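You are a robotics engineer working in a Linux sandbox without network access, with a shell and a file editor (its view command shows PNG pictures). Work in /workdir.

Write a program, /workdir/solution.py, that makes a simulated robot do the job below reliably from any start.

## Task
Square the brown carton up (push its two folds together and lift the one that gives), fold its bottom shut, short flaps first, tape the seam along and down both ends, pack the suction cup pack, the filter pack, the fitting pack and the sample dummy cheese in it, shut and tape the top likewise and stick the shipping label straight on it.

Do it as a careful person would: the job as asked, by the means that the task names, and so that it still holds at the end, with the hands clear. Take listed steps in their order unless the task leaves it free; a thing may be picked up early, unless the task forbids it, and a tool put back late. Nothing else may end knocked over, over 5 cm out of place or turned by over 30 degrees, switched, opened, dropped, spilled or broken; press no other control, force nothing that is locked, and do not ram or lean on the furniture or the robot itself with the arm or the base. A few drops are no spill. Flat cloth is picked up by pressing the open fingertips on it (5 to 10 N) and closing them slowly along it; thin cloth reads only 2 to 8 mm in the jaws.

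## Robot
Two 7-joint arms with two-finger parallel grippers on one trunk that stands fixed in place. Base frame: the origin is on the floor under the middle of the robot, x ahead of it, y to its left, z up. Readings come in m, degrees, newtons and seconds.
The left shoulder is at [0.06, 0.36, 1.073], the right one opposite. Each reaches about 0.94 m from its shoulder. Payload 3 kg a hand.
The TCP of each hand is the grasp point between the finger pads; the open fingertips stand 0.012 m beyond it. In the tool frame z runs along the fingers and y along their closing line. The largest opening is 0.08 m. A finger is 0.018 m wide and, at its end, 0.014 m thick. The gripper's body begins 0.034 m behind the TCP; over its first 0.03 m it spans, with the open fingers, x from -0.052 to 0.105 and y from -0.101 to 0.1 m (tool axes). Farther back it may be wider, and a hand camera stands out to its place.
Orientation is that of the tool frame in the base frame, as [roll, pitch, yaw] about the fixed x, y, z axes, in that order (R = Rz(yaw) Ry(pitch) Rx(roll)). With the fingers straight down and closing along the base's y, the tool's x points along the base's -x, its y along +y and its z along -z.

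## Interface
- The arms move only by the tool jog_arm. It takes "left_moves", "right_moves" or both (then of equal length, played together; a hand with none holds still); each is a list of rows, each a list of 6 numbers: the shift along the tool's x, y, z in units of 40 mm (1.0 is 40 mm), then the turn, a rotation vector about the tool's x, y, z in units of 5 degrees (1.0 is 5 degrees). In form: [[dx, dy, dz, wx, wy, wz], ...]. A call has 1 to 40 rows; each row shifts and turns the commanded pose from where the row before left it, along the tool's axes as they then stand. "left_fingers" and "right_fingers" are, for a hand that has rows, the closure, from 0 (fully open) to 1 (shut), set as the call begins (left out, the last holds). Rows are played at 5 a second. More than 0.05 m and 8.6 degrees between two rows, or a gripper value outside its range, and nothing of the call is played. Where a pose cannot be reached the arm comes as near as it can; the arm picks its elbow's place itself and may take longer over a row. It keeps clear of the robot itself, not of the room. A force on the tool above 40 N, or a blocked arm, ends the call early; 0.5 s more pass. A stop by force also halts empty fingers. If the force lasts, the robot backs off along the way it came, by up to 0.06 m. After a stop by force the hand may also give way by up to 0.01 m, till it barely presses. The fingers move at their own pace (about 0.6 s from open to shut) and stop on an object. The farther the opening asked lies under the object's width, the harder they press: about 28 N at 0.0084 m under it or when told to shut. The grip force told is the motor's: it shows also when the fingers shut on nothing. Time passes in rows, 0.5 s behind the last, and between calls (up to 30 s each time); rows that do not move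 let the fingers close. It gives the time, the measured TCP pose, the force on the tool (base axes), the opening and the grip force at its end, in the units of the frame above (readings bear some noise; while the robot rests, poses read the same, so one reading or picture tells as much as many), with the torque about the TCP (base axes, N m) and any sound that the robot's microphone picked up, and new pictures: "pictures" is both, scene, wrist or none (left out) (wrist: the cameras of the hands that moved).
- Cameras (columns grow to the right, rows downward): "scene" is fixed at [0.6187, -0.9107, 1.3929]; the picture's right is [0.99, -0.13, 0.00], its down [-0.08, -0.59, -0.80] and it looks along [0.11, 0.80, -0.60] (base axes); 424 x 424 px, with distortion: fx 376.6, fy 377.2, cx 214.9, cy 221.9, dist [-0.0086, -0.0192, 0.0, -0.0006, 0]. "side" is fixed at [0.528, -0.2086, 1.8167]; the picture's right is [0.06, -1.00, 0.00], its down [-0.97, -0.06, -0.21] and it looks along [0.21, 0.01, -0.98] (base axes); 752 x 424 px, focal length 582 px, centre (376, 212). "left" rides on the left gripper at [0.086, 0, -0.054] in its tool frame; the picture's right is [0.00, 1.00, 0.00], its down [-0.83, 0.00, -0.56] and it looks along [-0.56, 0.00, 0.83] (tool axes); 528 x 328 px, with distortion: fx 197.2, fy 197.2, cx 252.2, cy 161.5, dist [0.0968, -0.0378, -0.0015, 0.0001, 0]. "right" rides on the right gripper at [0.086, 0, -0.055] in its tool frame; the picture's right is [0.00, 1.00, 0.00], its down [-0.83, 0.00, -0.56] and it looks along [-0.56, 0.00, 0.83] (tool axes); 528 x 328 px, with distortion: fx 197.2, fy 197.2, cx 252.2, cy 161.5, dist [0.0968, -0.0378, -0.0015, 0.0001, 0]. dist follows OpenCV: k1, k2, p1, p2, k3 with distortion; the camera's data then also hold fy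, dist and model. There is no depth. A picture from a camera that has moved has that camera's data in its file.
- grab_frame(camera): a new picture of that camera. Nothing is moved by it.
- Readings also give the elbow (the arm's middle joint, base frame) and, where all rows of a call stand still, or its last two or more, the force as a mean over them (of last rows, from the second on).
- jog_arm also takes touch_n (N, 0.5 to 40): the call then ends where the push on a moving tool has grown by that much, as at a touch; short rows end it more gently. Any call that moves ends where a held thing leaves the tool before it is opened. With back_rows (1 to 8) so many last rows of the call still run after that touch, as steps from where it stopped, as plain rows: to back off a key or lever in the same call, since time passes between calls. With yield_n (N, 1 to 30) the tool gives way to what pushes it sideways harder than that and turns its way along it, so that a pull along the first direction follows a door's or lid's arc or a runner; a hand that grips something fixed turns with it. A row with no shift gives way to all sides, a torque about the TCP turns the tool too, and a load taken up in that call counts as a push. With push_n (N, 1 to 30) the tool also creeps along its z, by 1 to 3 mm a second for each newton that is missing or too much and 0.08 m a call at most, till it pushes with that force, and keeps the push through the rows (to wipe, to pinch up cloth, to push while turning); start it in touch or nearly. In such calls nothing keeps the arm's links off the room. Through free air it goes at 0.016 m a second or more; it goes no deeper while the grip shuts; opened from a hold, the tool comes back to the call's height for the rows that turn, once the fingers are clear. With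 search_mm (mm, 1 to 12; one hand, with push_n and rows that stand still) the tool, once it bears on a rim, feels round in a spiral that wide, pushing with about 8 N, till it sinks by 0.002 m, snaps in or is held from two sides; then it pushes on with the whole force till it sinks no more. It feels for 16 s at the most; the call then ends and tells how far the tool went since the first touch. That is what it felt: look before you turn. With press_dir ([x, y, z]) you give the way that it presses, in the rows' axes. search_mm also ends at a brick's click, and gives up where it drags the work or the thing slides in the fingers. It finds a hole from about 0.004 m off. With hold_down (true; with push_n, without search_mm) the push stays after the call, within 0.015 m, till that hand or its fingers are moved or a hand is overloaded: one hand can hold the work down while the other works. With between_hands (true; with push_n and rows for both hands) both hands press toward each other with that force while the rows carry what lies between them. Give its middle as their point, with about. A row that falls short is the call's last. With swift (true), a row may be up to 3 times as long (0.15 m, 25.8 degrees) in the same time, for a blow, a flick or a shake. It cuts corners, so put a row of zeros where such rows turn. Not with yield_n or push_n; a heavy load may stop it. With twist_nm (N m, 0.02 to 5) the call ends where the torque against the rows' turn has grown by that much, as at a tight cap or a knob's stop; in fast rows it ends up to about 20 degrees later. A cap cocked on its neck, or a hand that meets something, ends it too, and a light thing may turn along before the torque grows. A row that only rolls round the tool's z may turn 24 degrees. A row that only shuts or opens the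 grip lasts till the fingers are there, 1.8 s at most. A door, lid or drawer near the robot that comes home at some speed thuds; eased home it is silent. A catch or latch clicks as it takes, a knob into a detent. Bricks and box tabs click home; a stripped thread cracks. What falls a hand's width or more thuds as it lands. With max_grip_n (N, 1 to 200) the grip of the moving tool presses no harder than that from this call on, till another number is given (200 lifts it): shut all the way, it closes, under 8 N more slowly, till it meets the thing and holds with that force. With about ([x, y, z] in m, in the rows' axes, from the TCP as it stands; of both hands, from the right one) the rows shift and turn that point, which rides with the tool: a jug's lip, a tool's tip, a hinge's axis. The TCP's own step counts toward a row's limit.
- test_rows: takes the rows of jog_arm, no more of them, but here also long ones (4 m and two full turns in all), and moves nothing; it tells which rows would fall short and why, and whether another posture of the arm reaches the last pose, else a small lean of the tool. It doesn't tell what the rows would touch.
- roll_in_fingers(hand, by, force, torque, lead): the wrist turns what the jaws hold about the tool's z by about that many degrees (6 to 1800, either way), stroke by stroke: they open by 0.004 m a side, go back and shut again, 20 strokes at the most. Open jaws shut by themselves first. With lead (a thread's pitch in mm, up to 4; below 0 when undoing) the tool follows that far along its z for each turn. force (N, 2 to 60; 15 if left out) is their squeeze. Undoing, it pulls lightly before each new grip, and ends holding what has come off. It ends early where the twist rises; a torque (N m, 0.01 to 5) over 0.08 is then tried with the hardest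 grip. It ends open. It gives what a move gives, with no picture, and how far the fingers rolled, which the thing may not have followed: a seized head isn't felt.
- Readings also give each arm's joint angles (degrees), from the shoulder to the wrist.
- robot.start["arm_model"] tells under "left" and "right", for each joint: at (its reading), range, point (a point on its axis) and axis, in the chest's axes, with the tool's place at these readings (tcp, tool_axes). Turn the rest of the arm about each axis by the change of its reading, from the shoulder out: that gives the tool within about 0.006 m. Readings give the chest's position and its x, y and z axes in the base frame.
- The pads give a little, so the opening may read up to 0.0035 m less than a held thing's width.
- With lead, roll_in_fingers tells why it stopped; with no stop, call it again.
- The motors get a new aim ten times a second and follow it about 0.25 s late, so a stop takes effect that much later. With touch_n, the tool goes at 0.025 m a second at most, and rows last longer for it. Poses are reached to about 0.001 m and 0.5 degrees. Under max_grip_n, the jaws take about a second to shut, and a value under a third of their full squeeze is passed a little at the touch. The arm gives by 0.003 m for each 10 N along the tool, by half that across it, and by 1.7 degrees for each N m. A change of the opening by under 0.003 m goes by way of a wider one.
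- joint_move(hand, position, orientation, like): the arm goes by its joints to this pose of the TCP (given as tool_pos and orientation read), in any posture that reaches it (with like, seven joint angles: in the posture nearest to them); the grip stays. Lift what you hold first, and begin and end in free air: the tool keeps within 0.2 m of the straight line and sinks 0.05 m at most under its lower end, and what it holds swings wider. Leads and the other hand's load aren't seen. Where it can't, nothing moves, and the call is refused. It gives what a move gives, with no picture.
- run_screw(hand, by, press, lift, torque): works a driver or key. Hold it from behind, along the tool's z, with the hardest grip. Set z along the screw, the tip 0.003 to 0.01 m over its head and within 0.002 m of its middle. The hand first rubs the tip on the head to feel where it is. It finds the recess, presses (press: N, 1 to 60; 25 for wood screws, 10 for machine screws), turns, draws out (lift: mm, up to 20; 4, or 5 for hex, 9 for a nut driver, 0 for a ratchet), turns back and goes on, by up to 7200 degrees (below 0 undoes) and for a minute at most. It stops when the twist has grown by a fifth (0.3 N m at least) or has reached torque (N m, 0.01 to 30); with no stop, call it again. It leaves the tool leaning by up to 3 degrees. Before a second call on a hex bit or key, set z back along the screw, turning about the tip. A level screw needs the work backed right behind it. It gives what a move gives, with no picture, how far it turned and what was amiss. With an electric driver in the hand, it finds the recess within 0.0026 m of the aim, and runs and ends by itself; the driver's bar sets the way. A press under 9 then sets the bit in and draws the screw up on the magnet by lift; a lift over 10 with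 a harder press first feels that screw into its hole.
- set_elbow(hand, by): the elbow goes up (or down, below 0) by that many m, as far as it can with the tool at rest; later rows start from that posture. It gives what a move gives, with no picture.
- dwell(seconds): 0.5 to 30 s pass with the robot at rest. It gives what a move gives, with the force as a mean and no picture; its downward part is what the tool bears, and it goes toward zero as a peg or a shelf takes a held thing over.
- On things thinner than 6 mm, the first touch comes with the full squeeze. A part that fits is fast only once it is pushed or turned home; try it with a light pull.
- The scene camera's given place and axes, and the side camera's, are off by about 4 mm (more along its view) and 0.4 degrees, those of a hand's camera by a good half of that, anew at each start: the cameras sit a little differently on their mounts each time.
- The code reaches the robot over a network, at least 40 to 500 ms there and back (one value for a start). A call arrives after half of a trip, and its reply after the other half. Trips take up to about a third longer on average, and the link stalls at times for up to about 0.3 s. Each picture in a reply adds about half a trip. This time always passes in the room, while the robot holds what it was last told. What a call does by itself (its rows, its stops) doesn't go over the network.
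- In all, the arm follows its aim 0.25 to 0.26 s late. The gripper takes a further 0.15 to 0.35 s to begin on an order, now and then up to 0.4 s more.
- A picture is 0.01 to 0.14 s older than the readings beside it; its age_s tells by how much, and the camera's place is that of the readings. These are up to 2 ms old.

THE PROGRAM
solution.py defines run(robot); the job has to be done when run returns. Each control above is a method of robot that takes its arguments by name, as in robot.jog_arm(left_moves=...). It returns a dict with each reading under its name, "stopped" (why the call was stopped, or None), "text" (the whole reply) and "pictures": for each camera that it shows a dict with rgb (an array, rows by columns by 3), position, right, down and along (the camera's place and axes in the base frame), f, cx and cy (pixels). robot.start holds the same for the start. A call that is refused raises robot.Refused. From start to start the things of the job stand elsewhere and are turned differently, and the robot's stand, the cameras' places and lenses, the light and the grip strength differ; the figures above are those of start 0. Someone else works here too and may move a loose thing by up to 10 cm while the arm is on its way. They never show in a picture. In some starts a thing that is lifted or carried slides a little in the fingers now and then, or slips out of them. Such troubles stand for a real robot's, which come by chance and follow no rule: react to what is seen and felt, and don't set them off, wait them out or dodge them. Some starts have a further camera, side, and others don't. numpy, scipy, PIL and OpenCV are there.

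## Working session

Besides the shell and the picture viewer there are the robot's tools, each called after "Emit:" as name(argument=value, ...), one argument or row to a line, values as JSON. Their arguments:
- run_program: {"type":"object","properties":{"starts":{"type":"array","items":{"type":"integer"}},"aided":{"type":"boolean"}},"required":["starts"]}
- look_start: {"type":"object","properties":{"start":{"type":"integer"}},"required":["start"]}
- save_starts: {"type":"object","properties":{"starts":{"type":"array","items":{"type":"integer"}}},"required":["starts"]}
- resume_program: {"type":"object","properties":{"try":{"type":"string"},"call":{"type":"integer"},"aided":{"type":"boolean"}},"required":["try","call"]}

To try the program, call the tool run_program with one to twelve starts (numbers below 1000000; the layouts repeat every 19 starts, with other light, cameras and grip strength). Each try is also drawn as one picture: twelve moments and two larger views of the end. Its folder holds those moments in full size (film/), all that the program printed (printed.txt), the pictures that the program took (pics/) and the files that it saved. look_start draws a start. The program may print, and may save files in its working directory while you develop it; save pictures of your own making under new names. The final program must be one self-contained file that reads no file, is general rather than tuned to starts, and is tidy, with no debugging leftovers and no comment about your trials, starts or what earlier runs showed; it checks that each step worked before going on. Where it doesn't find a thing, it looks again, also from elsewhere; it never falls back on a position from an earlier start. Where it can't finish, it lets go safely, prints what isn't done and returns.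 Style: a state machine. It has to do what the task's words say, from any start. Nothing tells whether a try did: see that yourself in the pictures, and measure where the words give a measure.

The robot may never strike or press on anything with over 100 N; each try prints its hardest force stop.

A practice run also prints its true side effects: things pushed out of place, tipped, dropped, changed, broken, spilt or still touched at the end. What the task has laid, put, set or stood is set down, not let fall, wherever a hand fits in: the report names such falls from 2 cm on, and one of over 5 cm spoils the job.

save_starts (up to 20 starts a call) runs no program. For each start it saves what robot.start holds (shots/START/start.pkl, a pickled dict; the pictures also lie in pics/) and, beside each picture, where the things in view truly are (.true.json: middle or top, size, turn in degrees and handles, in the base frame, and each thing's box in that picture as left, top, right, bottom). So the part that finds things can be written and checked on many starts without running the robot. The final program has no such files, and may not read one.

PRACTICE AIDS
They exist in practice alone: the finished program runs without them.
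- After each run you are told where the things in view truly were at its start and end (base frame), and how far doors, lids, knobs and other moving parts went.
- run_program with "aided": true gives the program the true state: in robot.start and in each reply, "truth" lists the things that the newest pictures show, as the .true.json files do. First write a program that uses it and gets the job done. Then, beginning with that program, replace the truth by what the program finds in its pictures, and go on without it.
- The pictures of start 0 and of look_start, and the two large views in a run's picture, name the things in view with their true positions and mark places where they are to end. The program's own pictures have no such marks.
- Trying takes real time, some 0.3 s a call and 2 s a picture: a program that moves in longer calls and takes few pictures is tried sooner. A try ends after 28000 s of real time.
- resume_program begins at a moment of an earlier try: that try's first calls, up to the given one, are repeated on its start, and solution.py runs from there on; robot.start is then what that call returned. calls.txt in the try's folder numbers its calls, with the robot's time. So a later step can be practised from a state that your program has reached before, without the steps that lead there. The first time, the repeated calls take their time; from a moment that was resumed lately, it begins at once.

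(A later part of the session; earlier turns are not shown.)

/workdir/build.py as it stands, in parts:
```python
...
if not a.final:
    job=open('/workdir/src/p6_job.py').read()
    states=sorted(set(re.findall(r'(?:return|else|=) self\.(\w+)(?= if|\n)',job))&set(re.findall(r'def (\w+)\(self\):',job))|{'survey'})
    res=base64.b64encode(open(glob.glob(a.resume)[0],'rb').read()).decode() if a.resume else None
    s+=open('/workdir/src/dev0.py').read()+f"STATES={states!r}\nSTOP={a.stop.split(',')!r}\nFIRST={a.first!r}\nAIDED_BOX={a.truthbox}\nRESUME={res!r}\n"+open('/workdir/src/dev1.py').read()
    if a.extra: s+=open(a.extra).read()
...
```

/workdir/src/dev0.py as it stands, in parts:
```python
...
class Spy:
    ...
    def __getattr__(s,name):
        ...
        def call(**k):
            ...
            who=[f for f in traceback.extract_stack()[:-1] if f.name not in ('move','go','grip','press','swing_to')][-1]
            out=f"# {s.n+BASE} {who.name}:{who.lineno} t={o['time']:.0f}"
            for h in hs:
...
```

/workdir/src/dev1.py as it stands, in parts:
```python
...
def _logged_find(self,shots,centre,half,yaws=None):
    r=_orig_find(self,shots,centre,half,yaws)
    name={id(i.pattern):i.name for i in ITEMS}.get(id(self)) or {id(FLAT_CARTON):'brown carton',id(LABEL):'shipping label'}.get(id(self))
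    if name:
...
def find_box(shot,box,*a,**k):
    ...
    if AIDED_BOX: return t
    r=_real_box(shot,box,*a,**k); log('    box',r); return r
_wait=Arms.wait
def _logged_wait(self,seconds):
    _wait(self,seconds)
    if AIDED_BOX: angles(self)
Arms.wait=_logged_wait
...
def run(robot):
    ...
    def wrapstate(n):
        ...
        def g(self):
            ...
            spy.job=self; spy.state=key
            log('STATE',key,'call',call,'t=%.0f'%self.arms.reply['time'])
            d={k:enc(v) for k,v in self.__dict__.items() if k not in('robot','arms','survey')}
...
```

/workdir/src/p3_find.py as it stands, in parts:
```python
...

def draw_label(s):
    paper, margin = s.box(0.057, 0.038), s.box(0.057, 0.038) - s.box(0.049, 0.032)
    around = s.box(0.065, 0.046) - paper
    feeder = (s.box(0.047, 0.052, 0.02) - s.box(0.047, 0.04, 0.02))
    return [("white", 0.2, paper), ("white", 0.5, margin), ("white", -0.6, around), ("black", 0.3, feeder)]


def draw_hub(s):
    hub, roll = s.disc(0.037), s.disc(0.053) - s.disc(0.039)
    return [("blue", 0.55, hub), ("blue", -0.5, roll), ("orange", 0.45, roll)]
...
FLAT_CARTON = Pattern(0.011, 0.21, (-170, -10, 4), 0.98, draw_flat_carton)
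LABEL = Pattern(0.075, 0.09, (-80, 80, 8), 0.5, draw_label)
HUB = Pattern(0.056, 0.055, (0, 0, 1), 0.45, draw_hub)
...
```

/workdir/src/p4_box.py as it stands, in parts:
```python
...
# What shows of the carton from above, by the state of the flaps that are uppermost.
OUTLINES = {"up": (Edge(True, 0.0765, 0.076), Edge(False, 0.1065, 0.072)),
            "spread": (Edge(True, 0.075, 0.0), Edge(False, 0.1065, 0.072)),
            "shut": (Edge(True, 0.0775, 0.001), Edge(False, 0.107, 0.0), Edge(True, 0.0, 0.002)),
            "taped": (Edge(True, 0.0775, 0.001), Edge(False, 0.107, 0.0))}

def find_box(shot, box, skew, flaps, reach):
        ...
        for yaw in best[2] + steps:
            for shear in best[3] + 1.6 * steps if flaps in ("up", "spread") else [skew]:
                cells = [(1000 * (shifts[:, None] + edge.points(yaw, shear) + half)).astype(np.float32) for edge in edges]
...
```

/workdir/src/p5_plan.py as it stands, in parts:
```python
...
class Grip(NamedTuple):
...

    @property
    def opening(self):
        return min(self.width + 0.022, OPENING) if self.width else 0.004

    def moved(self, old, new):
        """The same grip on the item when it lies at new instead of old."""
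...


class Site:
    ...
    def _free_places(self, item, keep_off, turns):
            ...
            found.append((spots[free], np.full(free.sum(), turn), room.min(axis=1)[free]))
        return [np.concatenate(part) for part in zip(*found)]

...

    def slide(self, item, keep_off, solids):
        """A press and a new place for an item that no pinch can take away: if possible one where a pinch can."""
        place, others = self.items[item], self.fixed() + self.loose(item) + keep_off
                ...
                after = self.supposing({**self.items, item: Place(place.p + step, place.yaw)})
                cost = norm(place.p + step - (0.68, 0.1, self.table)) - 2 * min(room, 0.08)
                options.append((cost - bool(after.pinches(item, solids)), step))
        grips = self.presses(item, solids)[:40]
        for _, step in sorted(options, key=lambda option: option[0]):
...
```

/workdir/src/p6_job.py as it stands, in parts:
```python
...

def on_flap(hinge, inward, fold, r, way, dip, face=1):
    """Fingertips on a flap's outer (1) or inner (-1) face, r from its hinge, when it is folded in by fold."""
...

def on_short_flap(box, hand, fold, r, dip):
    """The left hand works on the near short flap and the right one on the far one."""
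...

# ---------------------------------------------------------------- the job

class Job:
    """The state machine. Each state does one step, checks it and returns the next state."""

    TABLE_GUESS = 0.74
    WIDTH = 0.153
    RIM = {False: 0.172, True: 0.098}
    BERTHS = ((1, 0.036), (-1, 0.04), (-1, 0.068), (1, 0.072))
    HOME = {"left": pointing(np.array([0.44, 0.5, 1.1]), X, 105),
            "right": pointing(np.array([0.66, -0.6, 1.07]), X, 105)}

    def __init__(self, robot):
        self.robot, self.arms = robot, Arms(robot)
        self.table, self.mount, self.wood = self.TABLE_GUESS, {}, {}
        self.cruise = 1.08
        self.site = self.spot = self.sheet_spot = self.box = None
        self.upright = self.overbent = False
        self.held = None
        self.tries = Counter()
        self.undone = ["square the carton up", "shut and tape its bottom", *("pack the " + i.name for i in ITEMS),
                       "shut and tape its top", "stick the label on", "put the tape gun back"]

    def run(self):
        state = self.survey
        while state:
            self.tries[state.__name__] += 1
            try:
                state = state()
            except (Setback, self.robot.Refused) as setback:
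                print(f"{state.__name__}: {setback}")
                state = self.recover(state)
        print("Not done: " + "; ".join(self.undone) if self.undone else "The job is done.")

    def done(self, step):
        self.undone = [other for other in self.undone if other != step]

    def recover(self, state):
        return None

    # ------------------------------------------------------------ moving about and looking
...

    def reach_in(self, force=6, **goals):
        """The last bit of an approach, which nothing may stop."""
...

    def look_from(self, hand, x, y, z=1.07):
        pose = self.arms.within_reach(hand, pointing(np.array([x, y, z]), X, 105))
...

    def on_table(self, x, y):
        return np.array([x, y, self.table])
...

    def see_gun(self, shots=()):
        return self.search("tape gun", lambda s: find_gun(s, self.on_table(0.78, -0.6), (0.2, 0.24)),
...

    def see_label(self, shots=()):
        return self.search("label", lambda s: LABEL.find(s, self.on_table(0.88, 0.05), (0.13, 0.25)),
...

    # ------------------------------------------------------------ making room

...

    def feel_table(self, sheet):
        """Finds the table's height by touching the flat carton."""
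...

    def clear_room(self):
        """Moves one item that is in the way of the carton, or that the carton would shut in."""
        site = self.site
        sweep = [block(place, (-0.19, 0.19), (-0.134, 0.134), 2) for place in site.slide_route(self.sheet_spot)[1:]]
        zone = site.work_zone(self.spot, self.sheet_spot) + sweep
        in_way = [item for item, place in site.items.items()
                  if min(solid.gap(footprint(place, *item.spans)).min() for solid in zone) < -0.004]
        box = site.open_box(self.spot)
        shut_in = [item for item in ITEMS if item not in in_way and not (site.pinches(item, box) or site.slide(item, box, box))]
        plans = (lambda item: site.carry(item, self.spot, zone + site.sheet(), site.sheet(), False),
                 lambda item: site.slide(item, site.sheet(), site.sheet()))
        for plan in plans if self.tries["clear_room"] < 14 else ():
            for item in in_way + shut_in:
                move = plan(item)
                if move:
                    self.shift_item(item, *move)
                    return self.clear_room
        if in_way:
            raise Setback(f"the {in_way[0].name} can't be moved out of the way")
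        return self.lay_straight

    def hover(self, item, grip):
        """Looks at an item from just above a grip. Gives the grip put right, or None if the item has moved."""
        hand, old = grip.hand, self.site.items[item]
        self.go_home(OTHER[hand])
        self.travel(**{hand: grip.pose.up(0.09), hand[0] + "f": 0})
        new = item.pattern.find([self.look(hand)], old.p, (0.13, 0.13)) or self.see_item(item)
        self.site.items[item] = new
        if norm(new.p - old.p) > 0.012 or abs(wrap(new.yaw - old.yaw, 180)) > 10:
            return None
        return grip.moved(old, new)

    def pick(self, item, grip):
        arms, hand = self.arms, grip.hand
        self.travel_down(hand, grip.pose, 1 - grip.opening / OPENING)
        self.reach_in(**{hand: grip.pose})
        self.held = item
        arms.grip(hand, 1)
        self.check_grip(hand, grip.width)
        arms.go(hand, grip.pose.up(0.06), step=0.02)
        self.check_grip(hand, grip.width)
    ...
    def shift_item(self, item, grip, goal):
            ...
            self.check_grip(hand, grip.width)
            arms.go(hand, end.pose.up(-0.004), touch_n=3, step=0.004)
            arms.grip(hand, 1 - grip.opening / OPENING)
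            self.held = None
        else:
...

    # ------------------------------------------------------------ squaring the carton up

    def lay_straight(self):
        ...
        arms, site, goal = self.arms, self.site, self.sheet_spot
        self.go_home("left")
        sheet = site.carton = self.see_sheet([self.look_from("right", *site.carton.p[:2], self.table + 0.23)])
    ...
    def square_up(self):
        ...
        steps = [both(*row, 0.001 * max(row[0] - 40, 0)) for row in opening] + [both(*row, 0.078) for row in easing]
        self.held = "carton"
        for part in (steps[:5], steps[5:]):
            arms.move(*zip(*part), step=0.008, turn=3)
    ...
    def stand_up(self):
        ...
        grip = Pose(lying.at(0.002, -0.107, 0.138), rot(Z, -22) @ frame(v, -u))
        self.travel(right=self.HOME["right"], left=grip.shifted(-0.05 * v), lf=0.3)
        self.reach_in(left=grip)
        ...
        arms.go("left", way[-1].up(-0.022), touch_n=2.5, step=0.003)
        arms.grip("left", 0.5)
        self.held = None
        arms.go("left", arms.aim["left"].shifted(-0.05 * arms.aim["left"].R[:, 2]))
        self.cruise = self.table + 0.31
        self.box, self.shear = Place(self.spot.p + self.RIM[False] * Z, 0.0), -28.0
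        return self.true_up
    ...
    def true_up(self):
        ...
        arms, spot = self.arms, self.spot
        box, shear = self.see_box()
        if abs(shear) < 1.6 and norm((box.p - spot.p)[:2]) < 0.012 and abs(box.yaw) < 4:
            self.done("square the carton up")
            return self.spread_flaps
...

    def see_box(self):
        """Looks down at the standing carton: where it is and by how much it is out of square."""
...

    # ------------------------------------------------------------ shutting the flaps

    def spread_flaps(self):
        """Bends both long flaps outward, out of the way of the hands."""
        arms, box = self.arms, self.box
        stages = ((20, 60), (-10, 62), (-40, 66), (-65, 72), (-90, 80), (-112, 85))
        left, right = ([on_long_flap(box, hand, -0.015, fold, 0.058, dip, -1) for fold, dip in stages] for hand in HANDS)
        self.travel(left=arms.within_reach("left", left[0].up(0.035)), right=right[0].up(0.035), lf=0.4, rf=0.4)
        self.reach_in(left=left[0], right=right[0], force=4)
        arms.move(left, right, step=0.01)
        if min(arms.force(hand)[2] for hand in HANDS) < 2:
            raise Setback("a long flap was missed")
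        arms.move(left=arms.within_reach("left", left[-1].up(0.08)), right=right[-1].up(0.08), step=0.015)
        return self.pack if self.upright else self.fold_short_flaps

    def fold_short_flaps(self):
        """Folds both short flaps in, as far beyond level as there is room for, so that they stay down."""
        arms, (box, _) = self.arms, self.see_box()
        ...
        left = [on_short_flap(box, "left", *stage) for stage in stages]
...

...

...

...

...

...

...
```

View /workdir/v/a.png

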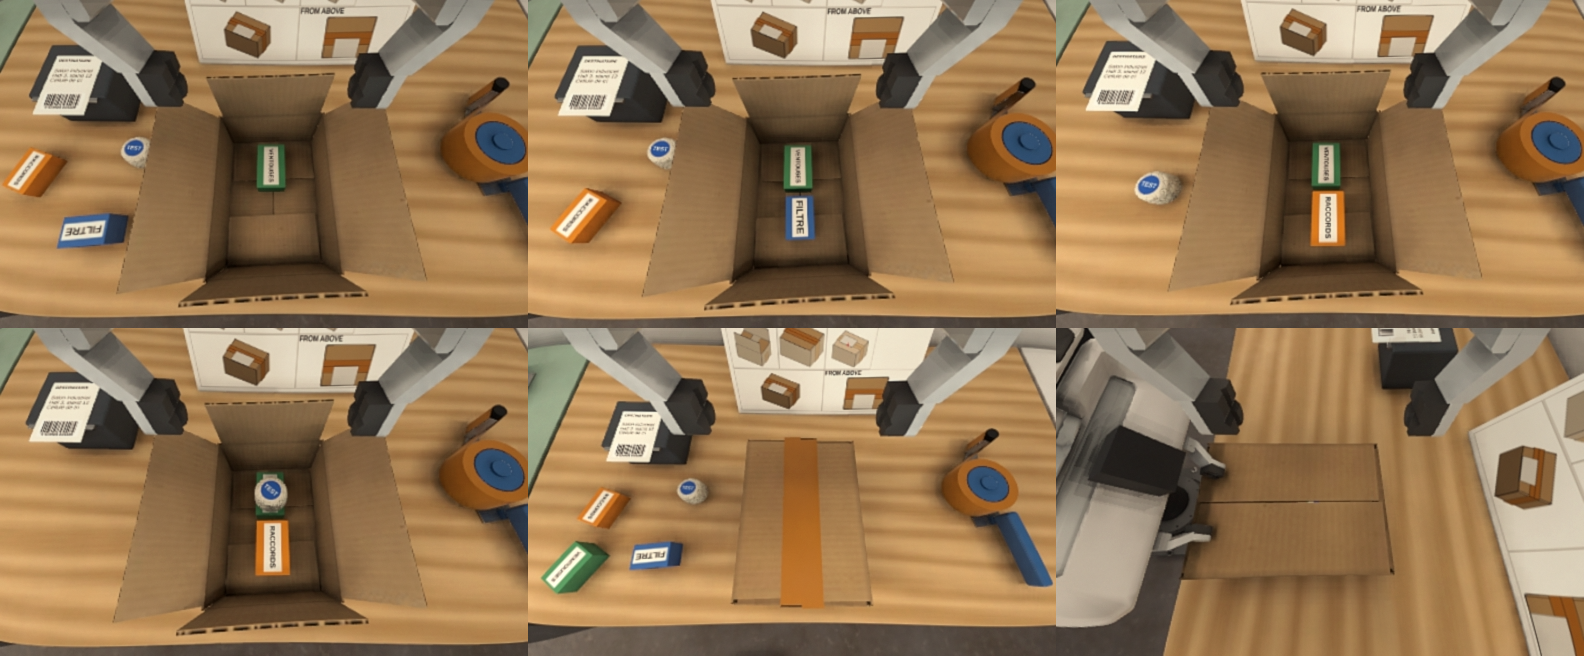

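```bash
cd /workdir; cp -r src src_bak_2330; python3 - <<'E'
p='src/p5_plan.py'; s=open(p).read()
s=s.replace('''    def slide(self, item, keep_off, solids):
        """A press and a new place for an item that no pinch can take away: if possible one where a pinch can."""''','''    def slide(self, item, keep_off, solids, anyhow=True):
        """A press and a new place for an item that no pinch can take away: one where a pinch can, or else roomier."""''')
s=s.replace('''                cost = norm(place.p + step - (0.68, 0.1, self.table)) - 2 * min(room, 0.08)
                options.append((cost - bool(after.pinches(item, solids)), step))
''','''                freed = bool(after.pinches(item, solids))
                if freed or anyhow:
                    options.append((norm(place.p + step - (0.68, 0.1, self.table)) - 2 * min(room, 0.08) - freed, step))
''')
open(p,'w').write(s)
p='src/p4_box.py'; s=open(p).read()
s=s.replace('''OUTLINES = {"up": (Edge(True, 0.0765, 0.076), Edge(False, 0.1065, 0.072)),
            "spread": (Edge(True, 0.075, 0.0), Edge(False, 0.1065, 0.072)),
            "shut": (Edge(True, 0.0775, 0.001), Edge(False, 0.107, 0.0), Edge(True, 0.0, 0.002)),
            "taped": (Edge(True, 0.0775, 0.001), Edge(False, 0.107, 0.0))}''','''RIM_EDGES = (Edge(True, 0.0775, 0.001), Edge(False, 0.107, 0.0))
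OUTLINES = {"up": (Edge(True, 0.0765, 0.076), Edge(False, 0.1065, 0.072)),
            "spread": (Edge(True, 0.075, 0.0), Edge(False, 0.1065, 0.072)),
            "folding": RIM_EDGES, "shut": (*RIM_EDGES, Edge(True, 0.0, 0.002)), "taped": RIM_EDGES}''')
s=s.replace('if flaps in ("up", "spread") else [skew]','if flaps == "up" else [skew]')
s+='''

def tape_cover(shot, box):
    """How much of the carton's seam shows tape."""
    seam = np.array([[box.at(a, b, 0.002) for b in np.linspace(-0.008, 0.008, 9)] for a in np.linspace(-0.098, 0.098, 50)])
    return float(np.mean(shot.sample(shot.map("orange"), seam) > 0.4))
'''
open(p,'w').write(s)

p='src/p6_job.py'; s=open(p).read()
head=s[:s.index("# ---------------------------------------------------------------- the job")]
def part(a,b): return s[s.index(a):s.index(b)]
job='''# ---------------------------------------------------------------- the job

class Job:
    """The state machine. Each state does one step, checks it and returns the next state."""

    TABLE_GUESS = 0.74
    WIDTH = 0.153
    RIM = {False: 0.172, True: 0.098}
    # For each item: the end of the carton that it goes to, and how high its top then stands over the floor.
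    BERTHS = ((1, 0.036), (-1, 0.04), (-1, 0.068), (1, 0.072))
    # After a setback in a state: the state to go on with, how often, and the hands that let go for it.
    RETRIES = {"survey": ("survey", 1, HANDS), "clear_room": ("clear_room", 6, HANDS),
               "lay_straight": ("lay_straight", 3, HANDS), "square_up": ("lay_straight", 3, HANDS),
               "true_up": ("true_up", 3, HANDS), "spread_flaps": ("see_again", 3, HANDS),
               "fold_short_flaps": ("see_again", 3, HANDS), "fold_left_flap": ("see_again", 3, HANDS),
               "fold_right_flap": ("fold_right_flap", 3, ["right"]), "hold_flaps": ("hold_flaps", 3, ["left"]),
               "take_gun": ("take_gun", 5, ["right"]), "aim_gun": ("return_gun", 3, []),
               "tape_seam": ("cut_tape", 3, []), "cut_tape": ("cut_tape", 4, []), "return_gun": ("return_gun", 4, []),
               "check_tape": ("hold_flaps", 2, HANDS), "turn_over": ("see_again", 2, HANDS),
               "pack": ("pack", 8, HANDS), "check_packed": ("pack", 4, HANDS), "take_label": ("take_label", 3, HANDS)}

    def __init__(self, robot):
        self.robot, self.arms = robot, Arms(robot)
        self.table, self.mount, self.wood = self.TABLE_GUESS, {}, {}
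        self.cruise = 1.08
        self.site = self.spot = self.sheet_spot = self.lying = None
        self.box, self.skew, self.flaps, self.upright = None, 0.0, "up", False
        self.gun_home, self.gun_tilt, self.gun_length, self.roller_height = None, 0.0, 0.0, 0.0
        self.load = self.labeller = None
        self.tries, self.setbacks = Counter(), Counter()
        self.undone = ["square the carton up", "shut and tape its bottom", *("pack the " + i.name for i in ITEMS),
                       "shut and tape its top", "stick the label on"]

    def run(self):
        state = self.survey
        while state:
            self.tries[state.__name__] += 1
            try:
                state = state()
            except (Setback, self.robot.Refused) as setback:
                print(f"{state.__name__}: {setback}")
                state = self.recover(state.__name__)
        print("Not done: " + "; ".join(self.undone) if self.undone else "The job is done.")

    def done(self, step):
        self.undone = [other for other in self.undone if other != step]

    # ------------------------------------------------------------ after a setback

    def recover(self, name):
        """Frees the hands and gives the state to go on with, or None to give up."""
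        self.setbacks[name] += 1
        following, limit, hands = self.RETRIES.get(name, (None, 0, HANDS))
        go_on = self.setbacks[name] <= limit
        for hand in hands if go_on else reversed(HANDS):
            for step in (self.put_back, self.open_and_rise, self.stand_by):
                try:
                    self.arms.true_up(hand)
                    step(hand)
                except (Setback, self.robot.Refused) as setback:
                    print(f"while letting go: {setback}")
        return getattr(self, following) if go_on else None

    def holds(self, hand):
        return bool(self.load) and self.load.hand == hand and self.arms.width(hand) > self.load.width - 0.008

    def put_back(self, hand):
        """Sets down what the hand still holds: where it came from or, if it is the carton, straight below."""
        if self.holds(hand):
            if self.load.pose is None:
                self.arms.go(hand, self.arms.aim[hand].up(-0.05), touch_n=2.5, step=0.004)
            else:
                if norm((self.arms.aim[hand].p - self.load.pose.p)[:2]) > 0.02:
                    self.travel(**{hand: self.load.pose.up(0.04)})
                self.set_down(self.load)
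        if self.load and self.load.hand == hand:
            self.load = None

    def open_and_rise(self, hand):
        arms, pose = self.arms, self.arms.aim[hand]
        arms.grip(hand, max(1 - (arms.width(hand) + 0.02) / OPENING, 0))
        if pose.p[2] < self.cruise:
            arms.go(hand, arms.within_reach(hand, pose.shifted(0.015 * Z - 0.04 * pose.R[:, 2])), step=0.015)

    def see_again(self):
        """Looks for the carton anew and takes the work on its flaps up where it broke off."""
        self.see_box()
        return {"up": self.spread_flaps, "taped": self.turn_over}.get(self.flaps, self.fold_short_flaps)

    # ------------------------------------------------------------ moving about and looking

    def travel(self, lf=None, rf=None, **goals):
        """Takes hands up, across above everything on the table and down to these poses."""
        arms, ways = self.arms, {}
        for hand, goal in goals.items():
            over = [pose.at_height(max(pose.p[2], self.cruise)) for pose in (arms.aim[hand], goal)]
            ways[hand] = [arms.within_reach(hand, pose) for pose in over] + [goal]
        arms.move(**ways, lf=lf, rf=rf, step=0.046, turn=8.1)
        arms.true_up(*goals)

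    def stand_by(self, *hands, beside=-0.2):
        """Takes idle hands aside, well clear of work at y = beside, and out of a wound posture."""
        arms, goals = self.arms, {}
        for hand in hands:
            here, rest = arms.aim[hand].p, resting(hand, beside)
            if here[2] < rest.p[2] - 0.01 or SIDE[hand] * (rest.p[1] - here[1]) > 0.02:
                goals[hand] = rest
        if goals:
            self.travel(**goals)
        for hand in hands:
            if arms.wound(hand):
                arms.swing_to(hand, resting(hand, beside))

'''+part("    def reach_in(self","    def look_from(self")+'''    def look_from(self, hand, x, y, z=1.07, way=X):
        pose = self.arms.within_reach(hand, pointing(np.array([x, y, z]), way, 105))
        self.travel(**{hand: pose, hand[0] + "f": 0})
        return self.look(hand)

    def search(self, name, find, views, shots=()):
        """What find sees in these pictures, or else from one of these views (hand, x, y)."""
        found = find(shots) if shots else None
        for hand, x, y in views:
            if found is None:
                self.stand_by(OTHER[hand], beside=y)
                found = find([self.look_from(hand, x, y)])
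        if found is None:
            raise Setback(f"the {name} is not to be seen")
        return found

'''+part("    def on_table(self","    def see_gun(self")+'''    def see_gun(self):
        """The right hand looks for the tape gun, first where it lay last. The left hand may be holding flaps."""
        views = [(*self.site.gun.at(0.05)[:2], self.table + 0.24), (0.66, -0.6), (0.72, -0.52), (0.68, -0.72)]
        for view in views:
            gun = find_gun([self.look_from("right", *view)], self.on_table(0.78, -0.58), (0.22, 0.28))
            if gun:
                return gun
        raise Setback("the tape gun is not to be seen")

'''+part("    def see_label(self","    # ------------------------------------------------------------ making room")+'''    def locate_box(self, shot):
        """Takes the standing carton's place from this picture, looking farther afield if it isn't plain nearby."""
        for reach, least in ((0.02, 0.48), (0.11, 0.4)):
            box, skew = find_box(shot, self.box, self.skew, self.flaps, reach)
            if box.score > least:
                self.box, self.skew = box, skew
                return True
        return False

    def see_box(self, way=X):
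        """Looks down at the standing carton and gives the picture."""
        self.stand_by("left")
        for aside, above in ((0.0, 0.17), (-0.05, 0.22)):
            shot = self.look_from("right", *self.box.at(0, aside, above), way)
            if self.locate_box(shot):
                return shot
        raise Setback("the carton is not to be seen")

    # ------------------------------------------------------------ making room

    def survey(self):
        arms = self.arms
        arms.move(**{hand: arms.aim[hand].at_height(self.cruise) for hand in HANDS}, lf=0, rf=0)
        for hand in reversed(HANDS):
            arms.swing_to(hand, resting(hand))
        right, left = self.look("right"), self.look("left")
        middle = self.look_from("right", 0.66, -0.25)
        self.feel_table(self.see_sheet([middle]))
        items = {item: self.see_item(item, [left, middle]) for item in ITEMS}
        gun = self.search("tape gun", lambda shots: find_gun(shots, self.on_table(0.78, -0.6), (0.2, 0.24)),
                          [("right", 0.72, -0.52), ("right", 0.68, -0.72)], [right])
        self.site = Site(arms, self.table, [left, middle, right], items, self.see_sheet([middle]), gun,
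                         self.see_label([left, middle]))
        self.spot, self.sheet_spot = self.site.work_spot(), self.site.squaring_spot()
        self.cruise = self.table + 0.2
        return self.clear_room

'''+part("    def feel_table(self","    def clear_room(self")+'''    def clear_room(self):
        """Moves one item that is in the way of the carton, or that the carton would shut in."""
        site = self.site
        sweep = [block(place, (-0.19, 0.19), (-0.134, 0.134), 2) for place in site.slide_route(self.sheet_spot)[1:]]
        zone = site.work_zone(self.spot, self.sheet_spot) + sweep
        in_way = [item for item, place in site.items.items()
                  if min(solid.gap(footprint(place, *item.spans)).min() for solid in zone) < -0.004]
        shut_in = [item for item in ITEMS
                   if item not in in_way and self.tries[item.name] < 2 and site.shut_in(item, self.spot)]
        plans = (lambda item: site.carry(item, self.spot, zone + site.sheet(), site.sheet(), False),
                 lambda item: site.slide(item, site.sheet(), site.sheet(), item in in_way))
        for plan in plans if self.tries["clear_room"] < 16 else ():
            for item in in_way + shut_in:
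                move = plan(item)
                if move:
                    self.shift_item(item, *move)
                    return self.clear_room
        if in_way:
            raise Setback(f"the {in_way[0].name} can't be moved out of the way")
        return self.lay_straight

    def hover(self, item, grip):
        """Looks at an item from just above a grip. Gives the grip put right, or None if the item has moved."""
        hand, old = grip.hand, self.site.items[item]
        self.stand_by(OTHER[hand], beside=grip.pose.p[1])
        self.travel(**{hand: grip.pose.up(0.09), hand[0] + "f": 0})
        new = self.site.items[item] = item.pattern.find([self.look(hand)], old.p, (0.13, 0.13)) or self.see_item(item)
        if norm(new.p - old.p) > 0.012 or abs(wrap(new.yaw - old.yaw, 180)) > 10:
            return None
        return grip.moved(old, new)

    def pick(self, grip):
        arms, hand = self.arms, grip.hand
        self.travel_down(hand, grip.pose, grip.closure)
        self.reach_in(**{hand: grip.pose})
        self.load = grip
        arms.grip(hand, 1)
        self.check_grip()
        arms.go(hand, grip.pose.up(0.06), step=0.015)
        self.check_grip()

    def travel_down(self, hand, pose, closure):
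        self.arms.go(hand, [self.arms.within_reach(hand, pose.up(0.09)), pose.up(0.032)], closure, step=0.015)

    def check_grip(self):
        hand, _, width = self.load
        if not -0.006 < self.arms.width(hand) - width < 0.004:
            raise Setback(f"the {hand} hand's jaws read {self.arms.width(hand):.3f} m instead of {width:.3f} m")

    def set_down(self, grip):
        """Lowers the load till the table bears it, and lets go."""
        self.arms.go(grip.hand, grip.pose.up(-0.008), touch_n=3, step=0.004)
        self.arms.grip(grip.hand, grip.closure)
        self.load = None

    def shift_item(self, item, grip, goal):
        """Carries or slides an item to a new place and looks where it has come to lie."""
        arms, hand = self.arms, grip.hand
        end = grip.moved(self.site.items[item], goal)
        self.stand_by(OTHER[hand], beside=end.pose.p[1])
        grip = self.hover(item, grip)
        if grip is None:
            return
        if grip.width:
            self.pick(grip)
            self.travel(**{hand: end.pose.up(0.016)})
            self.load = end
            self.check_grip()
            self.set_down(end)
        else:
            self.travel_down(hand, grip.pose.up(-0.02), grip.closure)
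            if not arms.go(hand, grip.pose.up(-0.008), touch_n=2, step=0.004):
                raise Setback(f"the {item.name} is not to be felt")
            arms.press(hand, 5)
            arms.press(hand, 5, to=arms.aim[hand].shifted(goal.p - self.site.items[item].p), step=0.006)
        self.tries[item.name] += 1
        self.site.items[item] = goal
        arms.go(hand, arms.within_reach(hand, arms.aim[hand].up(0.09)), step=0.02)
        arms.grip(hand, 0)
        self.site.items[item] = item.pattern.find([self.look(hand)], goal.p, (0.13, 0.13)) or self.see_item(item)

'''
sq=part("    # ------------------------------------------------------------ squaring the carton up","    def see_box(self")
sq=sq.replace('self.go_home("left")','self.stand_by("left")')
sq=sq.replace('''        self.held = "carton"
        for part in''','''        for part in''').replace('''step=0.004)
        self.held = None
        self.cruise = self.table + 0.25''','''step=0.004)
        self.cruise = self.table + 0.25''')
sq=sq.replace('right=self.HOME["right"]','right=resting("right")').replace('''        self.held = "carton"
        arms.grip("left", 1)''','''        self.load = Grip("left", None, 0.0095)
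        arms.grip("left", 1)''').replace('''        arms.grip("left", 0.5)
        self.held = None''','''        arms.grip("left", 0.5)
        self.load = None''').replace('        self.held = "carton"\n','').replace('        self.held = None\n','')
sq=sq.replace('self.box, self.shear =','self.box, self.skew =').replace('''        box, shear = self.see_box()
''','''        self.see_box()
        box, shear = self.box, self.skew
''')
job+=sq+'''    # ------------------------------------------------------------ shutting the flaps

    def spread_flaps(self):
        """Bends both long flaps outward, out of the way of the hands."""
        arms, box = self.arms, self.box
        stages = ((20, 60), (-10, 62), (-40, 66), (-65, 72), (-90, 80), (-112, 85))
        left, right = ([on_long_flap(box, hand, -0.015, fold, 0.058, dip, -1) for fold, dip in stages] for hand in HANDS)
        self.travel(left=arms.within_reach("left", left[0].up(0.035)), right=right[0].up(0.035), lf=0.4, rf=0.4)
        self.reach_in(left=left[0], right=right[0], force=4)
        arms.move(left, right, step=0.01)
        if min(arms.force(hand)[2] for hand in HANDS) < 2:
            raise Setback("a long flap was missed")
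        self.flaps = "spread"
        arms.move(left=arms.within_reach("left", left[-1].up(0.08)), right=right[-1].up(0.08), step=0.02)
        return self.see_spread

    def see_spread(self):
        self.see_box()
        return self.pack if self.upright else self.fold_short_flaps

    def fold_short_flaps(self):
        """Folds both short flaps in, as far beyond level as there is room for, so that they stay down."""
        arms, box = self.arms, self.box
        stages = [(-15, 0.05, 20), (10, 0.05, 20), (35, 0.045, 20), (60, 0.04, 22), (85, 0.036, 28)]
        stages += [(103, 0.035, 35)] if self.upright else [(105, 0.033, 36), (118, 0.032, 42)]
        left = [on_short_flap(box, "left", *stage) for stage in stages]
        right = [on_short_flap(box, "right", fold, r, 90) for fold, r, _ in stages]
        before = left[0].shifted(-0.025 * box.along)
        aside = before.shifted(0.22 * box.across)
        arms.move(left=[aside.at_height(max(aside.p[2], self.table + 0.2)), aside, before],
                  right=right[0].at_height(self.cruise), lf=0.3, rf=0.3)
        arms.go("right", right[0].up(0.035))
        arms.true_up(*HANDS)
        self.reach_in(left=left[0], right=right[0], force=4)
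        self.flaps = "folding"
        arms.move(left, right, step=0.007, turn=4)
        arms.wait(8 if self.upright else 2)
        if min(arms.force(hand)[2] for hand in HANDS) < 1.5:
            raise Setback("a short flap was missed")
        arms.move(left=[*left[-2:2:-1], left[0]], right=[*right[-2:2:-1], right[0].up(0.03)], step=0.012)
        arms.move(left=[before, aside], right=right[0].at_height(self.cruise))
        return self.fold_left_flap

    def fold_left_flap(self):
        """The right hand holds both short flaps down while the left hand folds its long flap over them."""
        arms, box = self.arms, self.box
        way = long_flap_way(box, "left")
        holder = pointing(box.at(0, -0.045, -0.009), box.across, 90)
        self.travel(left=way[0].shifted(0.035 * box.across), right=holder.up(0.065), lf=0.7, rf=0)
        self.reach_in(right=holder, force=18)
        if arms.force("right")[2] < 1.5:
            raise Setback("the short flaps are not under the fingers")
        self.fold_down("left", way)
        arms.go("right", holder.up(0.08))
        return self.fold_right_flap

    def fold_right_flap(self):
        arms, box = self.arms, self.box
        way, left = long_flap_way(box, "right"), long_flap_way(box, "left")
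        beside = way[0].shifted(-0.035 * box.across)
        arms.go("right", [beside.up(0.08), beside], 0)
        self.fold_down("right", way)
        arms.go("left", [*left[-3:3:-1], left[4].up(0.06)], step=0.018)
        return self.hold_flaps

    def fold_down(self, hand, way):
        self.arms.go(hand, way[:5], 0.7, step=0.012)
        if self.arms.go(hand, way[5:], touch_n=16, step=0.005) or self.arms.force(hand)[2] < 2:
            raise Setback(f"the {hand} flap doesn't fold down")

    def hold_flaps(self):
        """The left hand holds both long flaps down at the near end, which frees the right hand."""
        arms, box = self.arms, self.box
        straddle = pointing(box.at(-0.082, 0, 0.006), box.along, 60)
        arms.go("left", straddle.up(0.085), 0.3, step=0.025)
        arms.go("left", straddle.up(0.004), step=0.016)
        arms.press("left", 15, rows=12, hold_down=True)
        if abs(arms.pose("left").tip[2] - box.p[2] - 0.006) > 0.005:
            raise Setback("the long flaps don't go down level")
        self.flaps = "shut"
        view = pointing(box.at(0.04, 0, 0.14), box.across, 105)
        arms.go("right", [arms.aim["right"].shifted(0.05 * Z - 0.03 * box.across), view], 0)
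        if not self.locate_box(self.look("right")):
            raise Setback("the shut carton is not to be seen")
        return self.take_gun

    # ------------------------------------------------------------ taping

    def take_gun(self):
        arms = self.arms
        for _ in range(4):
            old, gun = self.site.gun, self.see_gun()
            self.site.gun = gun
            if norm(gun.p - old.p) < 0.02:
                break
        self.gun_home = self.gun_home or gun
        self.gun_tilt, self.gun_length = 41.0, 0.235
        grip = on_handle(gun.at(0, 0, 0.029), gun.along, Z, 22)
        self.travel_down("right", grip, 0.3)
        self.reach_in(right=grip)
        self.load = Grip("right", grip, 0.023)
        arms.grip("right", 1)
        self.check_grip()
        self.done("put the tape gun back")
        self.undone.append("put the tape gun back")
        arms.go("right", [grip.up(0.03)] + [grip.up(0.14)] * 5, step=0.012)
        arms.true_up("right")
        self.load = self.gun_at_home()
        self.check_grip()
        return self.return_gun if self.flaps == "taped" else self.aim_gun

    def gun_at_home(self):
        return Grip("right", on_handle(self.gun_home.at(0, 0, 0.029), self.gun_home.along, Z, self.gun_tilt), 0.023)

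    def roller(self, a, h, lean):
        """The right hand's pose with the gun's roller over the seam, a from its middle and h above the rim."""
        return on_gun(self.box.at(a, 0, h), -self.box.along, lean, self.gun_tilt, self.gun_length)

    def roller_touch(self, a, h, lean, force):
        """Goes toward this place of the roller till it touches; tells how far short of it that was."""
        if not self.arms.go("right", self.roller(a, h, lean), touch_n=force, step=0.003):
            raise Setback("the tape gun's roller has missed the carton")
        return self.arms.pose("right").p - self.roller(a, h, lean).p

    def aim_gun(self):
        """Brings the roller in line with the seam, as the left hand's camera sees it, and against the far end."""
        arms, box, roller = self.arms, self.box, self.roller
        over = roller(0.06, 0.1, 12)
        lifted = arms.aim["right"].at_height(over.p[2] - 0.08)
        arms.go("right", [lifted, over.shifted(-0.12 * box.across), over, roller(0.135, 0.03, 12)], step=0.03, turn=6)
        for _ in range(4):
            aside = find_roller(self.look("left"), box.at(0.135, 0, 0.03), box.across)
            if aside is None or abs(aside) < 0.0025:
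                break
            self.gun_tilt += np.degrees(aside / 0.209)
            arms.go("right", [roller(0.135, 0.03, 12)] * 2, turn=3)
        self.load = self.gun_at_home()
        self.check_grip()
        if aside is None or abs(aside) > 0.005:
            raise Setback("the tape gun's roller is not to be seen over the seam")
        arms.go("right", [roller(0.135, -0.05, 12)] * 2, step=0.015)
        self.box = Place(box.at(self.roller_touch(0.102, -0.05, 12, 3) @ box.along - 0.0175), box.yaw)
        return self.tape_seam

    def tape_seam(self):
        """Draws the tape up the far end and along the seam, the left hand making way for the gun."""
        arms, box, roller = self.arms, self.box, self.roller

        def roll(stations):
            for a, lean in stations:
                arms.go("right", [roller(a, self.roller_height, lean)] * 4, step=0.008, turn=3)
                self.roller_height += np.clip(((arms.force("right") - weight)[2] - 6.5) / 3500, -0.002, 0.002)

        arms.heard.clear()
        self.roller_height = 0.012
        arms.go("right", [roller(0.1165, -0.05, 12)] * 3 + [roller(0.1165, -0.006, 12), roller(0.1185, 0.004, 12),
                          roller(0.117, 0.014, 12), roller(0.108, 0.018, 12)] + [roller(0.099, 0.018, 12)] * 4, step=0.005)
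        weight = arms.force("right")
        self.gun_length += (self.roller_touch(0.099, 0.002, 12, 3)[2] - 0.0115) / cos(12)
        roll([(0.106, 12), (0.085, 12), (0.06, 12), (0.038, 12)])
        beside = pointing(box.at(0, 0.058, 0.004), -box.across, 55)
        lifted = arms.pose("left").up(0.04)
        arms.true_up("left")
        arms.go("left", [lifted, lifted.shifted(0.02 * Z + 0.12 * box.across - 0.03 * box.along),
                         beside.shifted(0.05 * (Z + box.across)), beside.up(0.008)])
        arms.press("left", 12, hold_down=True)
        roll([(0.015, 18), (-0.015, 27), (-0.045, 37), (-0.07, 45), (-0.09, 52), (-0.103, 55)])
        return self.cut_tape

    def cut_tape(self):
        """Takes the tape round the near edge and down the near end, and tips the gun till its blade cuts."""
        arms, roller = self.arms, self.roller
        rise = self.roller_height - 0.01
        arc = [roller(-0.109 - 0.017 * sin(k), rise + 0.017 * cos(k), 55) for k in (20, 55, 90)]
        if arms.go("right", arc + [roller(-0.127, -0.012, 55)], touch_n=12, step=0.005):
            self.roller_height += 0.004
            raise Setback("the tape gun has caught on the carton's edge")
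        wall = -0.106 + self.roller_touch(-0.106, -0.012, 55, 2) @ self.box.along + 0.0018
        arms.go("right", [roller(wall, -0.012, 55)] * 2 + [roller(wall, -0.058, 55)], step=0.005)
        for lean in (48, 42, 39):
            if arms.heard[-1:] != ["snap"]:
                away = max(0.0265 * cos(lean) - 0.013 * sin(lean) - 0.012, 0)
                arms.go("right", [roller(wall - away, -0.058, lean)] * 2, step=0.006, turn=3, touch_n=12)
        arms.go("right", arms.aim["right"].shifted(-0.04 * self.box.along), step=0.012)
        if arms.heard[-1:] == ["rip"]:
            arms.go("right", [roller(-0.15, 0.03, 55), roller(-0.112, 0.025, 55)], step=0.012)
            raise Setback("the tape was not heard to snap")
        self.flaps = "taped"
        arms.true_up("left")
        lifted = arms.aim["left"].shifted(0.06 * Z + 0.03 * self.box.across)
        arms.move(left=[lifted, lifted.shifted(0.06 * Z + 0.12 * self.box.across)],
                  right=[roller(-0.155, 0.0, 36), roller(-0.14, 0.06, 26)], step=0.025, turn=6)
        return self.return_gun

    def return_gun(self):
        """Lays the tape gun down where it was found, and looks whether it lies there."""
        arms, home = self.arms, self.gun_home
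        arms.true_up("right")
        if self.holds("right"):
            rest, way = self.load.pose, []
            if arms.aim["right"].p[1] > self.box.p[1] - 0.15:
                lifted = arms.within_reach("right", arms.aim["right"].at_height(self.roller(0, 0.07, 20).p[2]))
                way = [lifted, self.roller(0.0, 0.08, 12).shifted(-0.16 * Y)]
            arms.go("right", way + [rest.up(0.16), rest.up(0.045)], step=0.03, turn=6)
            if not arms.go("right", rest.up(-0.02), touch_n=3, step=0.005):
                raise Setback("the tape gun doesn't come down on the table")
            arms.grip("right", 0.3)
            arms.go("right", arms.aim["right"].up(0.1), step=0.025)
        self.load, self.site.gun = None, home
        gun = self.site.gun = self.see_gun()
        astray = norm(gun.at(0.1) - home.at(0.1)) > 0.035 or abs(gun.yaw - home.yaw) > 20
        if not astray:
            self.done("put the tape gun back")
        if self.flaps != "taped" or astray and self.tries["take_gun"] < 8:
            return self.take_gun
        return self.check_tape

    def check_tape(self):
        if tape_cover(self.see_box(), self.box) < 0.7:
            raise Setback("the seam doesn't show tape")
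        self.done("shut and tape its top" if self.upright else "shut and tape its bottom")
        return self.take_label if self.upright else self.turn_over

'''
to=part("    def turn_over(self","    # ------------------------------------------------------------ packing")
to=to.replace('        self.held = "carton"\n','').replace('self.held, self.upright = None, True','self.flaps, self.skew, self.upright = "up", 0.0, True')
to=to.replace('''        self.go_home(*HANDS)
        self.see_box()
        return self.spread_flaps''','''        self.stand_by(*HANDS)
        return self.see_again''')
job+=to+'''    # ------------------------------------------------------------ packing

    def berth(self, item):
        """Where an item is to stand in the carton, heading for the nearer end."""
        end, top = self.BERTHS[ITEMS.index(item)]
        floor = at_height(self.box.at(end * 0.037), self.table + 0.008)
        return Place(floor + (top - item.size[2]) * Z, self.box.yaw + 90 * (1 - end))

    def pack(self):
        """Brings the next item within the right hand's reach or, once it is, sets it into the carton."""
        arms, site, box = self.arms, self.site, self.box
        if not site.items:
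            return self.fold_short_flaps
        if self.tries["pack"] > 30:
            raise Setback("packing makes no headway")
        item, solids = next(iter(site.items)), site.open_box(box)
        grip = site.packing_grip(item, box)
        if grip is None:
            move = site.carry(item, box, solids, solids, True) or site.slide(item, solids, solids)
            if move is None:
                site.items[item] = self.see_item(item)
                raise Setback(f"no hand can get at the {item.name}")
            self.shift_item(item, *move)
            return self.pack
        grip = self.hover(item, grip)
        if grip is None:
            return self.pack
        self.pick(grip)
        berth = self.berth(item)
        pose = pointing(berth.at(0, 0, item.size[2] - item.depth), berth.along, 90)
        self.travel(right=pose.at_height(box.p[2] + 0.125))
        self.check_grip()
        arms.go("right", pose.at_height(box.p[2] + 0.085))
        stacked = berth.p[2] > self.table + 0.02
        arms.go("right", pose.up(-0.003), touch_n=16 if stacked else 24, step=0.005)
        if arms.pose("right").p[2] - pose.p[2] > (0.012 if stacked else 0.032):
            raise Setback(f"the {item.name} doesn't go down into the carton")
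        arms.grip("right", 1 - (grip.width + 0.012) / OPENING)
        self.load = None
        arms.go("right", pose.at_height(box.p[2] + 0.1), step=0.025)
        return self.check_packed

    def check_packed(self):
        item = next(iter(self.site.items))
        berth = self.berth(item)
        shot = self.see_box(berth.along)
        if not item.pattern.find([shot], at_height(self.box.p, berth.p[2]), (0.085, 0.06)):
            raise Setback(f"the {item.name} is not to be seen in the carton")
        del self.site.items[item]
        self.done("pack the " + item.name)
        return self.pack

    # ------------------------------------------------------------ the label

    def take_label(self):
        arms, site = self.arms, self.site
        hand, moved = site.label_plan(self.box)
        if norm(moved.p - self.box.p) > 0.01:
            self.push_aside(moved)
            return self.take_label
        old = site.label
        self.stand_by(OTHER[hand], beside=old.p[1])
        site.label = self.see_label([self.look_from(hand, old.p[0] - 0.06, old.p[1], self.table + 0.22)])
        if norm(site.label.p - old.p) > 0.02 and self.tries["take_label"] < 8:
            return self.take_label
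        grip, way = site.label_grip(hand), site.label.along
        self.travel(**{hand: grip.shifted(-0.035 * way), hand[0] + "f": 0.5})
        self.reach_in(**{hand: grip}, force=4)
        arms.go(hand, [grip] * 6, 1)
        arms.go(hand, grip.shifted(0.07 * Z - 0.04 * way), step=0.006)
        self.look(hand)
        self.labeller = hand
        return self.stick_label

    def push_aside(self, goal):
        self.stand_by("left", beside=goal.p[1])
        self.travel(right=on_wall(self.box, "right", 0.095, 45), rf=0)
        self.arms.go("right", on_wall(goal, "right", 0.075, 45), step=0.008)
        self.arms.go("right", on_wall(goal, "right", 0.1, 45))
        self.box = goal
        self.see_box()

    def stick_label(self):
        """One hand lays the label along the seam; the other presses its far end on, then the rest."""
        arms, box, hand = self.arms, self.box, self.labeller
        presser = OTHER[hand]

        def dab(a, h):
            return pointing(box.at(a, 0, h), -box.along, 105)

        lay = Pose(box.at(-0.052, 0, 0.036), frame(box.along - Z, SIDE[hand] * box.across))
        self.stand_by(presser, beside=box.p[1])
        self.travel(**{hand: lay.up(0.03)})
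        self.look(hand)
        arms.go(hand, lay, step=0.008)
        self.look(hand)
        self.travel(**{presser: dab(0.042, 0.04), presser[0] + "f": 0.6})
        self.look(presser)
        if not arms.go(presser, dab(0.042, -0.008), touch_n=6, step=0.004):
            raise Setback("the carton's top is not to be felt")
        arms.press(presser, 8, rows=5, hold_down=True)
        arms.grip(hand, 0.85)
        arms.go(hand, lay.shifted(-0.04 * box.along), step=0.005)
        arms.go(hand, lay.shifted(-0.05 * box.along + 0.03 * Z + 0.25 * SIDE[hand] * box.across))
        self.stand_by(hand, beside=box.p[1])
        arms.true_up(presser)
        for a in (0.042, 0, -0.04):
            arms.go(presser, [arms.aim[presser].at_height(box.p[2] + 0.04), dab(a, 0.014)], step=0.015)
            arms.go(presser, dab(a, -0.008), touch_n=8, step=0.003)
        arms.go(presser, arms.aim[presser].up(0.03), step=0.01)
        return self.check_label

    def check_label(self):
        shot = self.see_box()
        self.stand_by(*HANDS, beside=self.box.p[1])
        label = STUCK_LABEL.find([shot], self.box.p, (0.08, 0.06))
        if not label or abs(label.yaw - self.box.yaw) > 6:
            raise Setback("the label is not to be seen straight on the carton")
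        self.done("stick the label on")
        return None


def run(robot):
    Job(robot).run()
'''
job=job.replace('''        self.stand_by("left")
        for aside, above''','''        self.stand_by("left", beside=self.box.p[1])
        for aside, above''')
job=job.replace('"true_up": ("true_up", 3, HANDS), "spread_flaps"','"true_up": ("true_up", 3, HANDS), "spread_flaps"')
head=head.replace('''def on_short_flap(''','''def long_flap_way(box, hand):
    """The poses in which a hand folds its long flap in from outside."""
    stages = [(-66, 0.056, 48), (-40, 0.056, 44), (-20, 0.056, 40), (0, 0.056, 38), (20, 0.053, 38),
              (40, 0.052, 38), (60, 0.05, 38), (75, 0.05, 38), (90, 0.05, 38)]
    return [on_long_flap(box, hand, 0.02 if hand == "left" else 0.04, *stage) for stage in stages]


def on_short_flap(''').replace('''def on_flap(''','''def resting(hand, beside=-0.2):
    """Where an idle hand waits while the other one works at y = beside."""
    out = max(0.18 if hand == "left" else 0.6, SIDE[hand] * beside + 0.38)
    return pointing(np.array([0.66, SIDE[hand] * out, 1.07]), X, 105)


def on_flap(''')
open(p,'w').write(head+job)
p='src/p5_plan.py'; s=open(p).read()
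s=s.replace('''    def moved(self, old, new):''','''    @property
    def closure(self):
        return 1 - self.opening / OPENING

    def moved(self, old, new):''')
open(p,'w').write(s)
p='src/p3_find.py'; s=open(p).read()
s=s.replace('''def draw_label(s):
    paper, margin = s.box(0.057, 0.038), s.box(0.057, 0.038) - s.box(0.049, 0.032)
    around = s.box(0.065, 0.046) - paper
    feeder = (s.box(0.047, 0.052, 0.02) - s.box(0.047, 0.04, 0.02))
    return [("white", 0.2, paper), ("white", 0.5, margin), ("white", -0.6, around), ("black", 0.3, feeder)]
''','''def draw_label(s):
    paper = s.box(0.057, 0.038)
    margin, around = paper - s.box(0.049, 0.032), s.box(0.065, 0.046) - paper
    return [("white", 0.2, paper), ("white", 0.5, margin), ("white", -0.6, around)]


def draw_label_on_feeder(s):
    return draw_label(s) + [("black", 0.3, s.box(0.047, 0.052, 0.02) - s.box(0.047, 0.04, 0.02))]
''').replace('''LABEL = Pattern(0.075, 0.09, (-80, 80, 8), 0.5, draw_label)''','''LABEL = Pattern(0.075, 0.09, (-80, 80, 8), 0.5, draw_label_on_feeder)
STUCK_LABEL = Pattern(0.003, 0.085, (-90, 84, 6), 0.35, draw_label)''')
open(p,'w').write(s)
p='src/dev0.py'; s=open(p).read()
s=s.replace("t={o['time']:.0f}\"","t={o['time']:.0f}\"")
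open(p,'w').write(s)
p='src/dev1.py'; s=open(p).read()
s=s.replace("'t=%.0f'%self.arms.reply['time'])","'t=%.0f'%self.arms.reply['time'],_time.strftime('%H:%M:%S',_time.gmtime()))")
s=s.replace("id(LABEL):'shipping label'}","id(LABEL):'shipping label',id(STUCK_LABEL):'shipping label'}")
s=s.replace("r=_real_box(shot,box,*a,**k); log('    box',r); return r","r=_real_box(shot,box,*a,**k); log('    box %s yaw %.1f skew %.1f score %.2f'%(r[0].p,r[0].yaw,r[1],r[0].score),*a[1:]); return r")
s=s.replace("    if AIDED_BOX: angles(self)","    if TRUTH and DEBUG_ANGLES: angles(self)")
s=s.replace("_wait=Arms.wait","DEBUG_ANGLES=True\n_cover=tape_cover\ndef tape_cover(*a):\n    r=_cover(*a); log('    tape cover',r); return r\n_wait=Arms.wait")
open(p,'w').write(s)
E
python3 build.py; grep -n "go_home\|self.held\|HOME\|self.shear" src/p6_job.py; grep -o "STATES=.*" solution.py; python3 -m pyflakes solution.py 2>&1 | head
python3 - <<'E'
from vt import *
for n,k,top in ((163,0,.036),(192,1,.04),(221,2,.068),(236,3,.072)):
    S=load(f'runs/045_start2/shot_{n}_right.pkl'); b=Place(*S.extra['box']); it=ITEMS[k]
    print(it.name,it.pattern._replace(least=-1).find([S],at_height(b.p,.748+top-it.size[2]),(.085,.06)), [round(o.pattern._replace(least=-1).find([S],at_height(b.p,.77),(.085,.06)).score,2) for o in ITEMS])
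S=load('runs/043_start2/shot_131_right.pkl'); print(tape_cover(S,Place(*S.extra['box'])))
S=load('runs/045_start2/shot_259_right.pkl'); print(tape_cover(S,Place(*S.extra['box'])))
E
```

```text
1934 lines
STATES=['aim_gun', 'check_label', 'check_packed', 'check_tape', 'clear_room', 'cut_tape', 'fold_left_flap', 'fold_right_flap', 'fold_short_flaps', 'hold_flaps', 'lay_straight', 'pack', 'return_gun', 'see_again', 'see_spread', 'spread_flaps', 'square_up', 'stand_up', 'stick_label', 'survey', 'take_gun', 'take_label', 'tape_seam', 'true_up', 'turn_over']
python3.13: No module named pyflakes
suction cup pack Place(p=array([ 0.743, -0.207,  0.748]), yaw=np.float64(0.0), score=0.8215738534927368) [0.66, 0.39, 0.41, 0.23]
filter pack Place(p=array([ 0.662, -0.21 ,  0.748]), yaw=np.float64(1.6666666666666679), score=0.7700254321098328) [0.66, 0.6, 0.4, 0.24]
fitting pack Place(p=array([ 0.657, -0.212,  0.788]), yaw=np.float64(0.0), score=0.783298909664154) [0.65, 0.38, 0.78, 0.23]
sample dummy cheese Place(p=array([ 0.735, -0.209,  0.784]), yaw=np.float64(0.0), score=0.8185333013534546) [0.33, 0.37, 0.78, 0.83]
1.0
0.0
```

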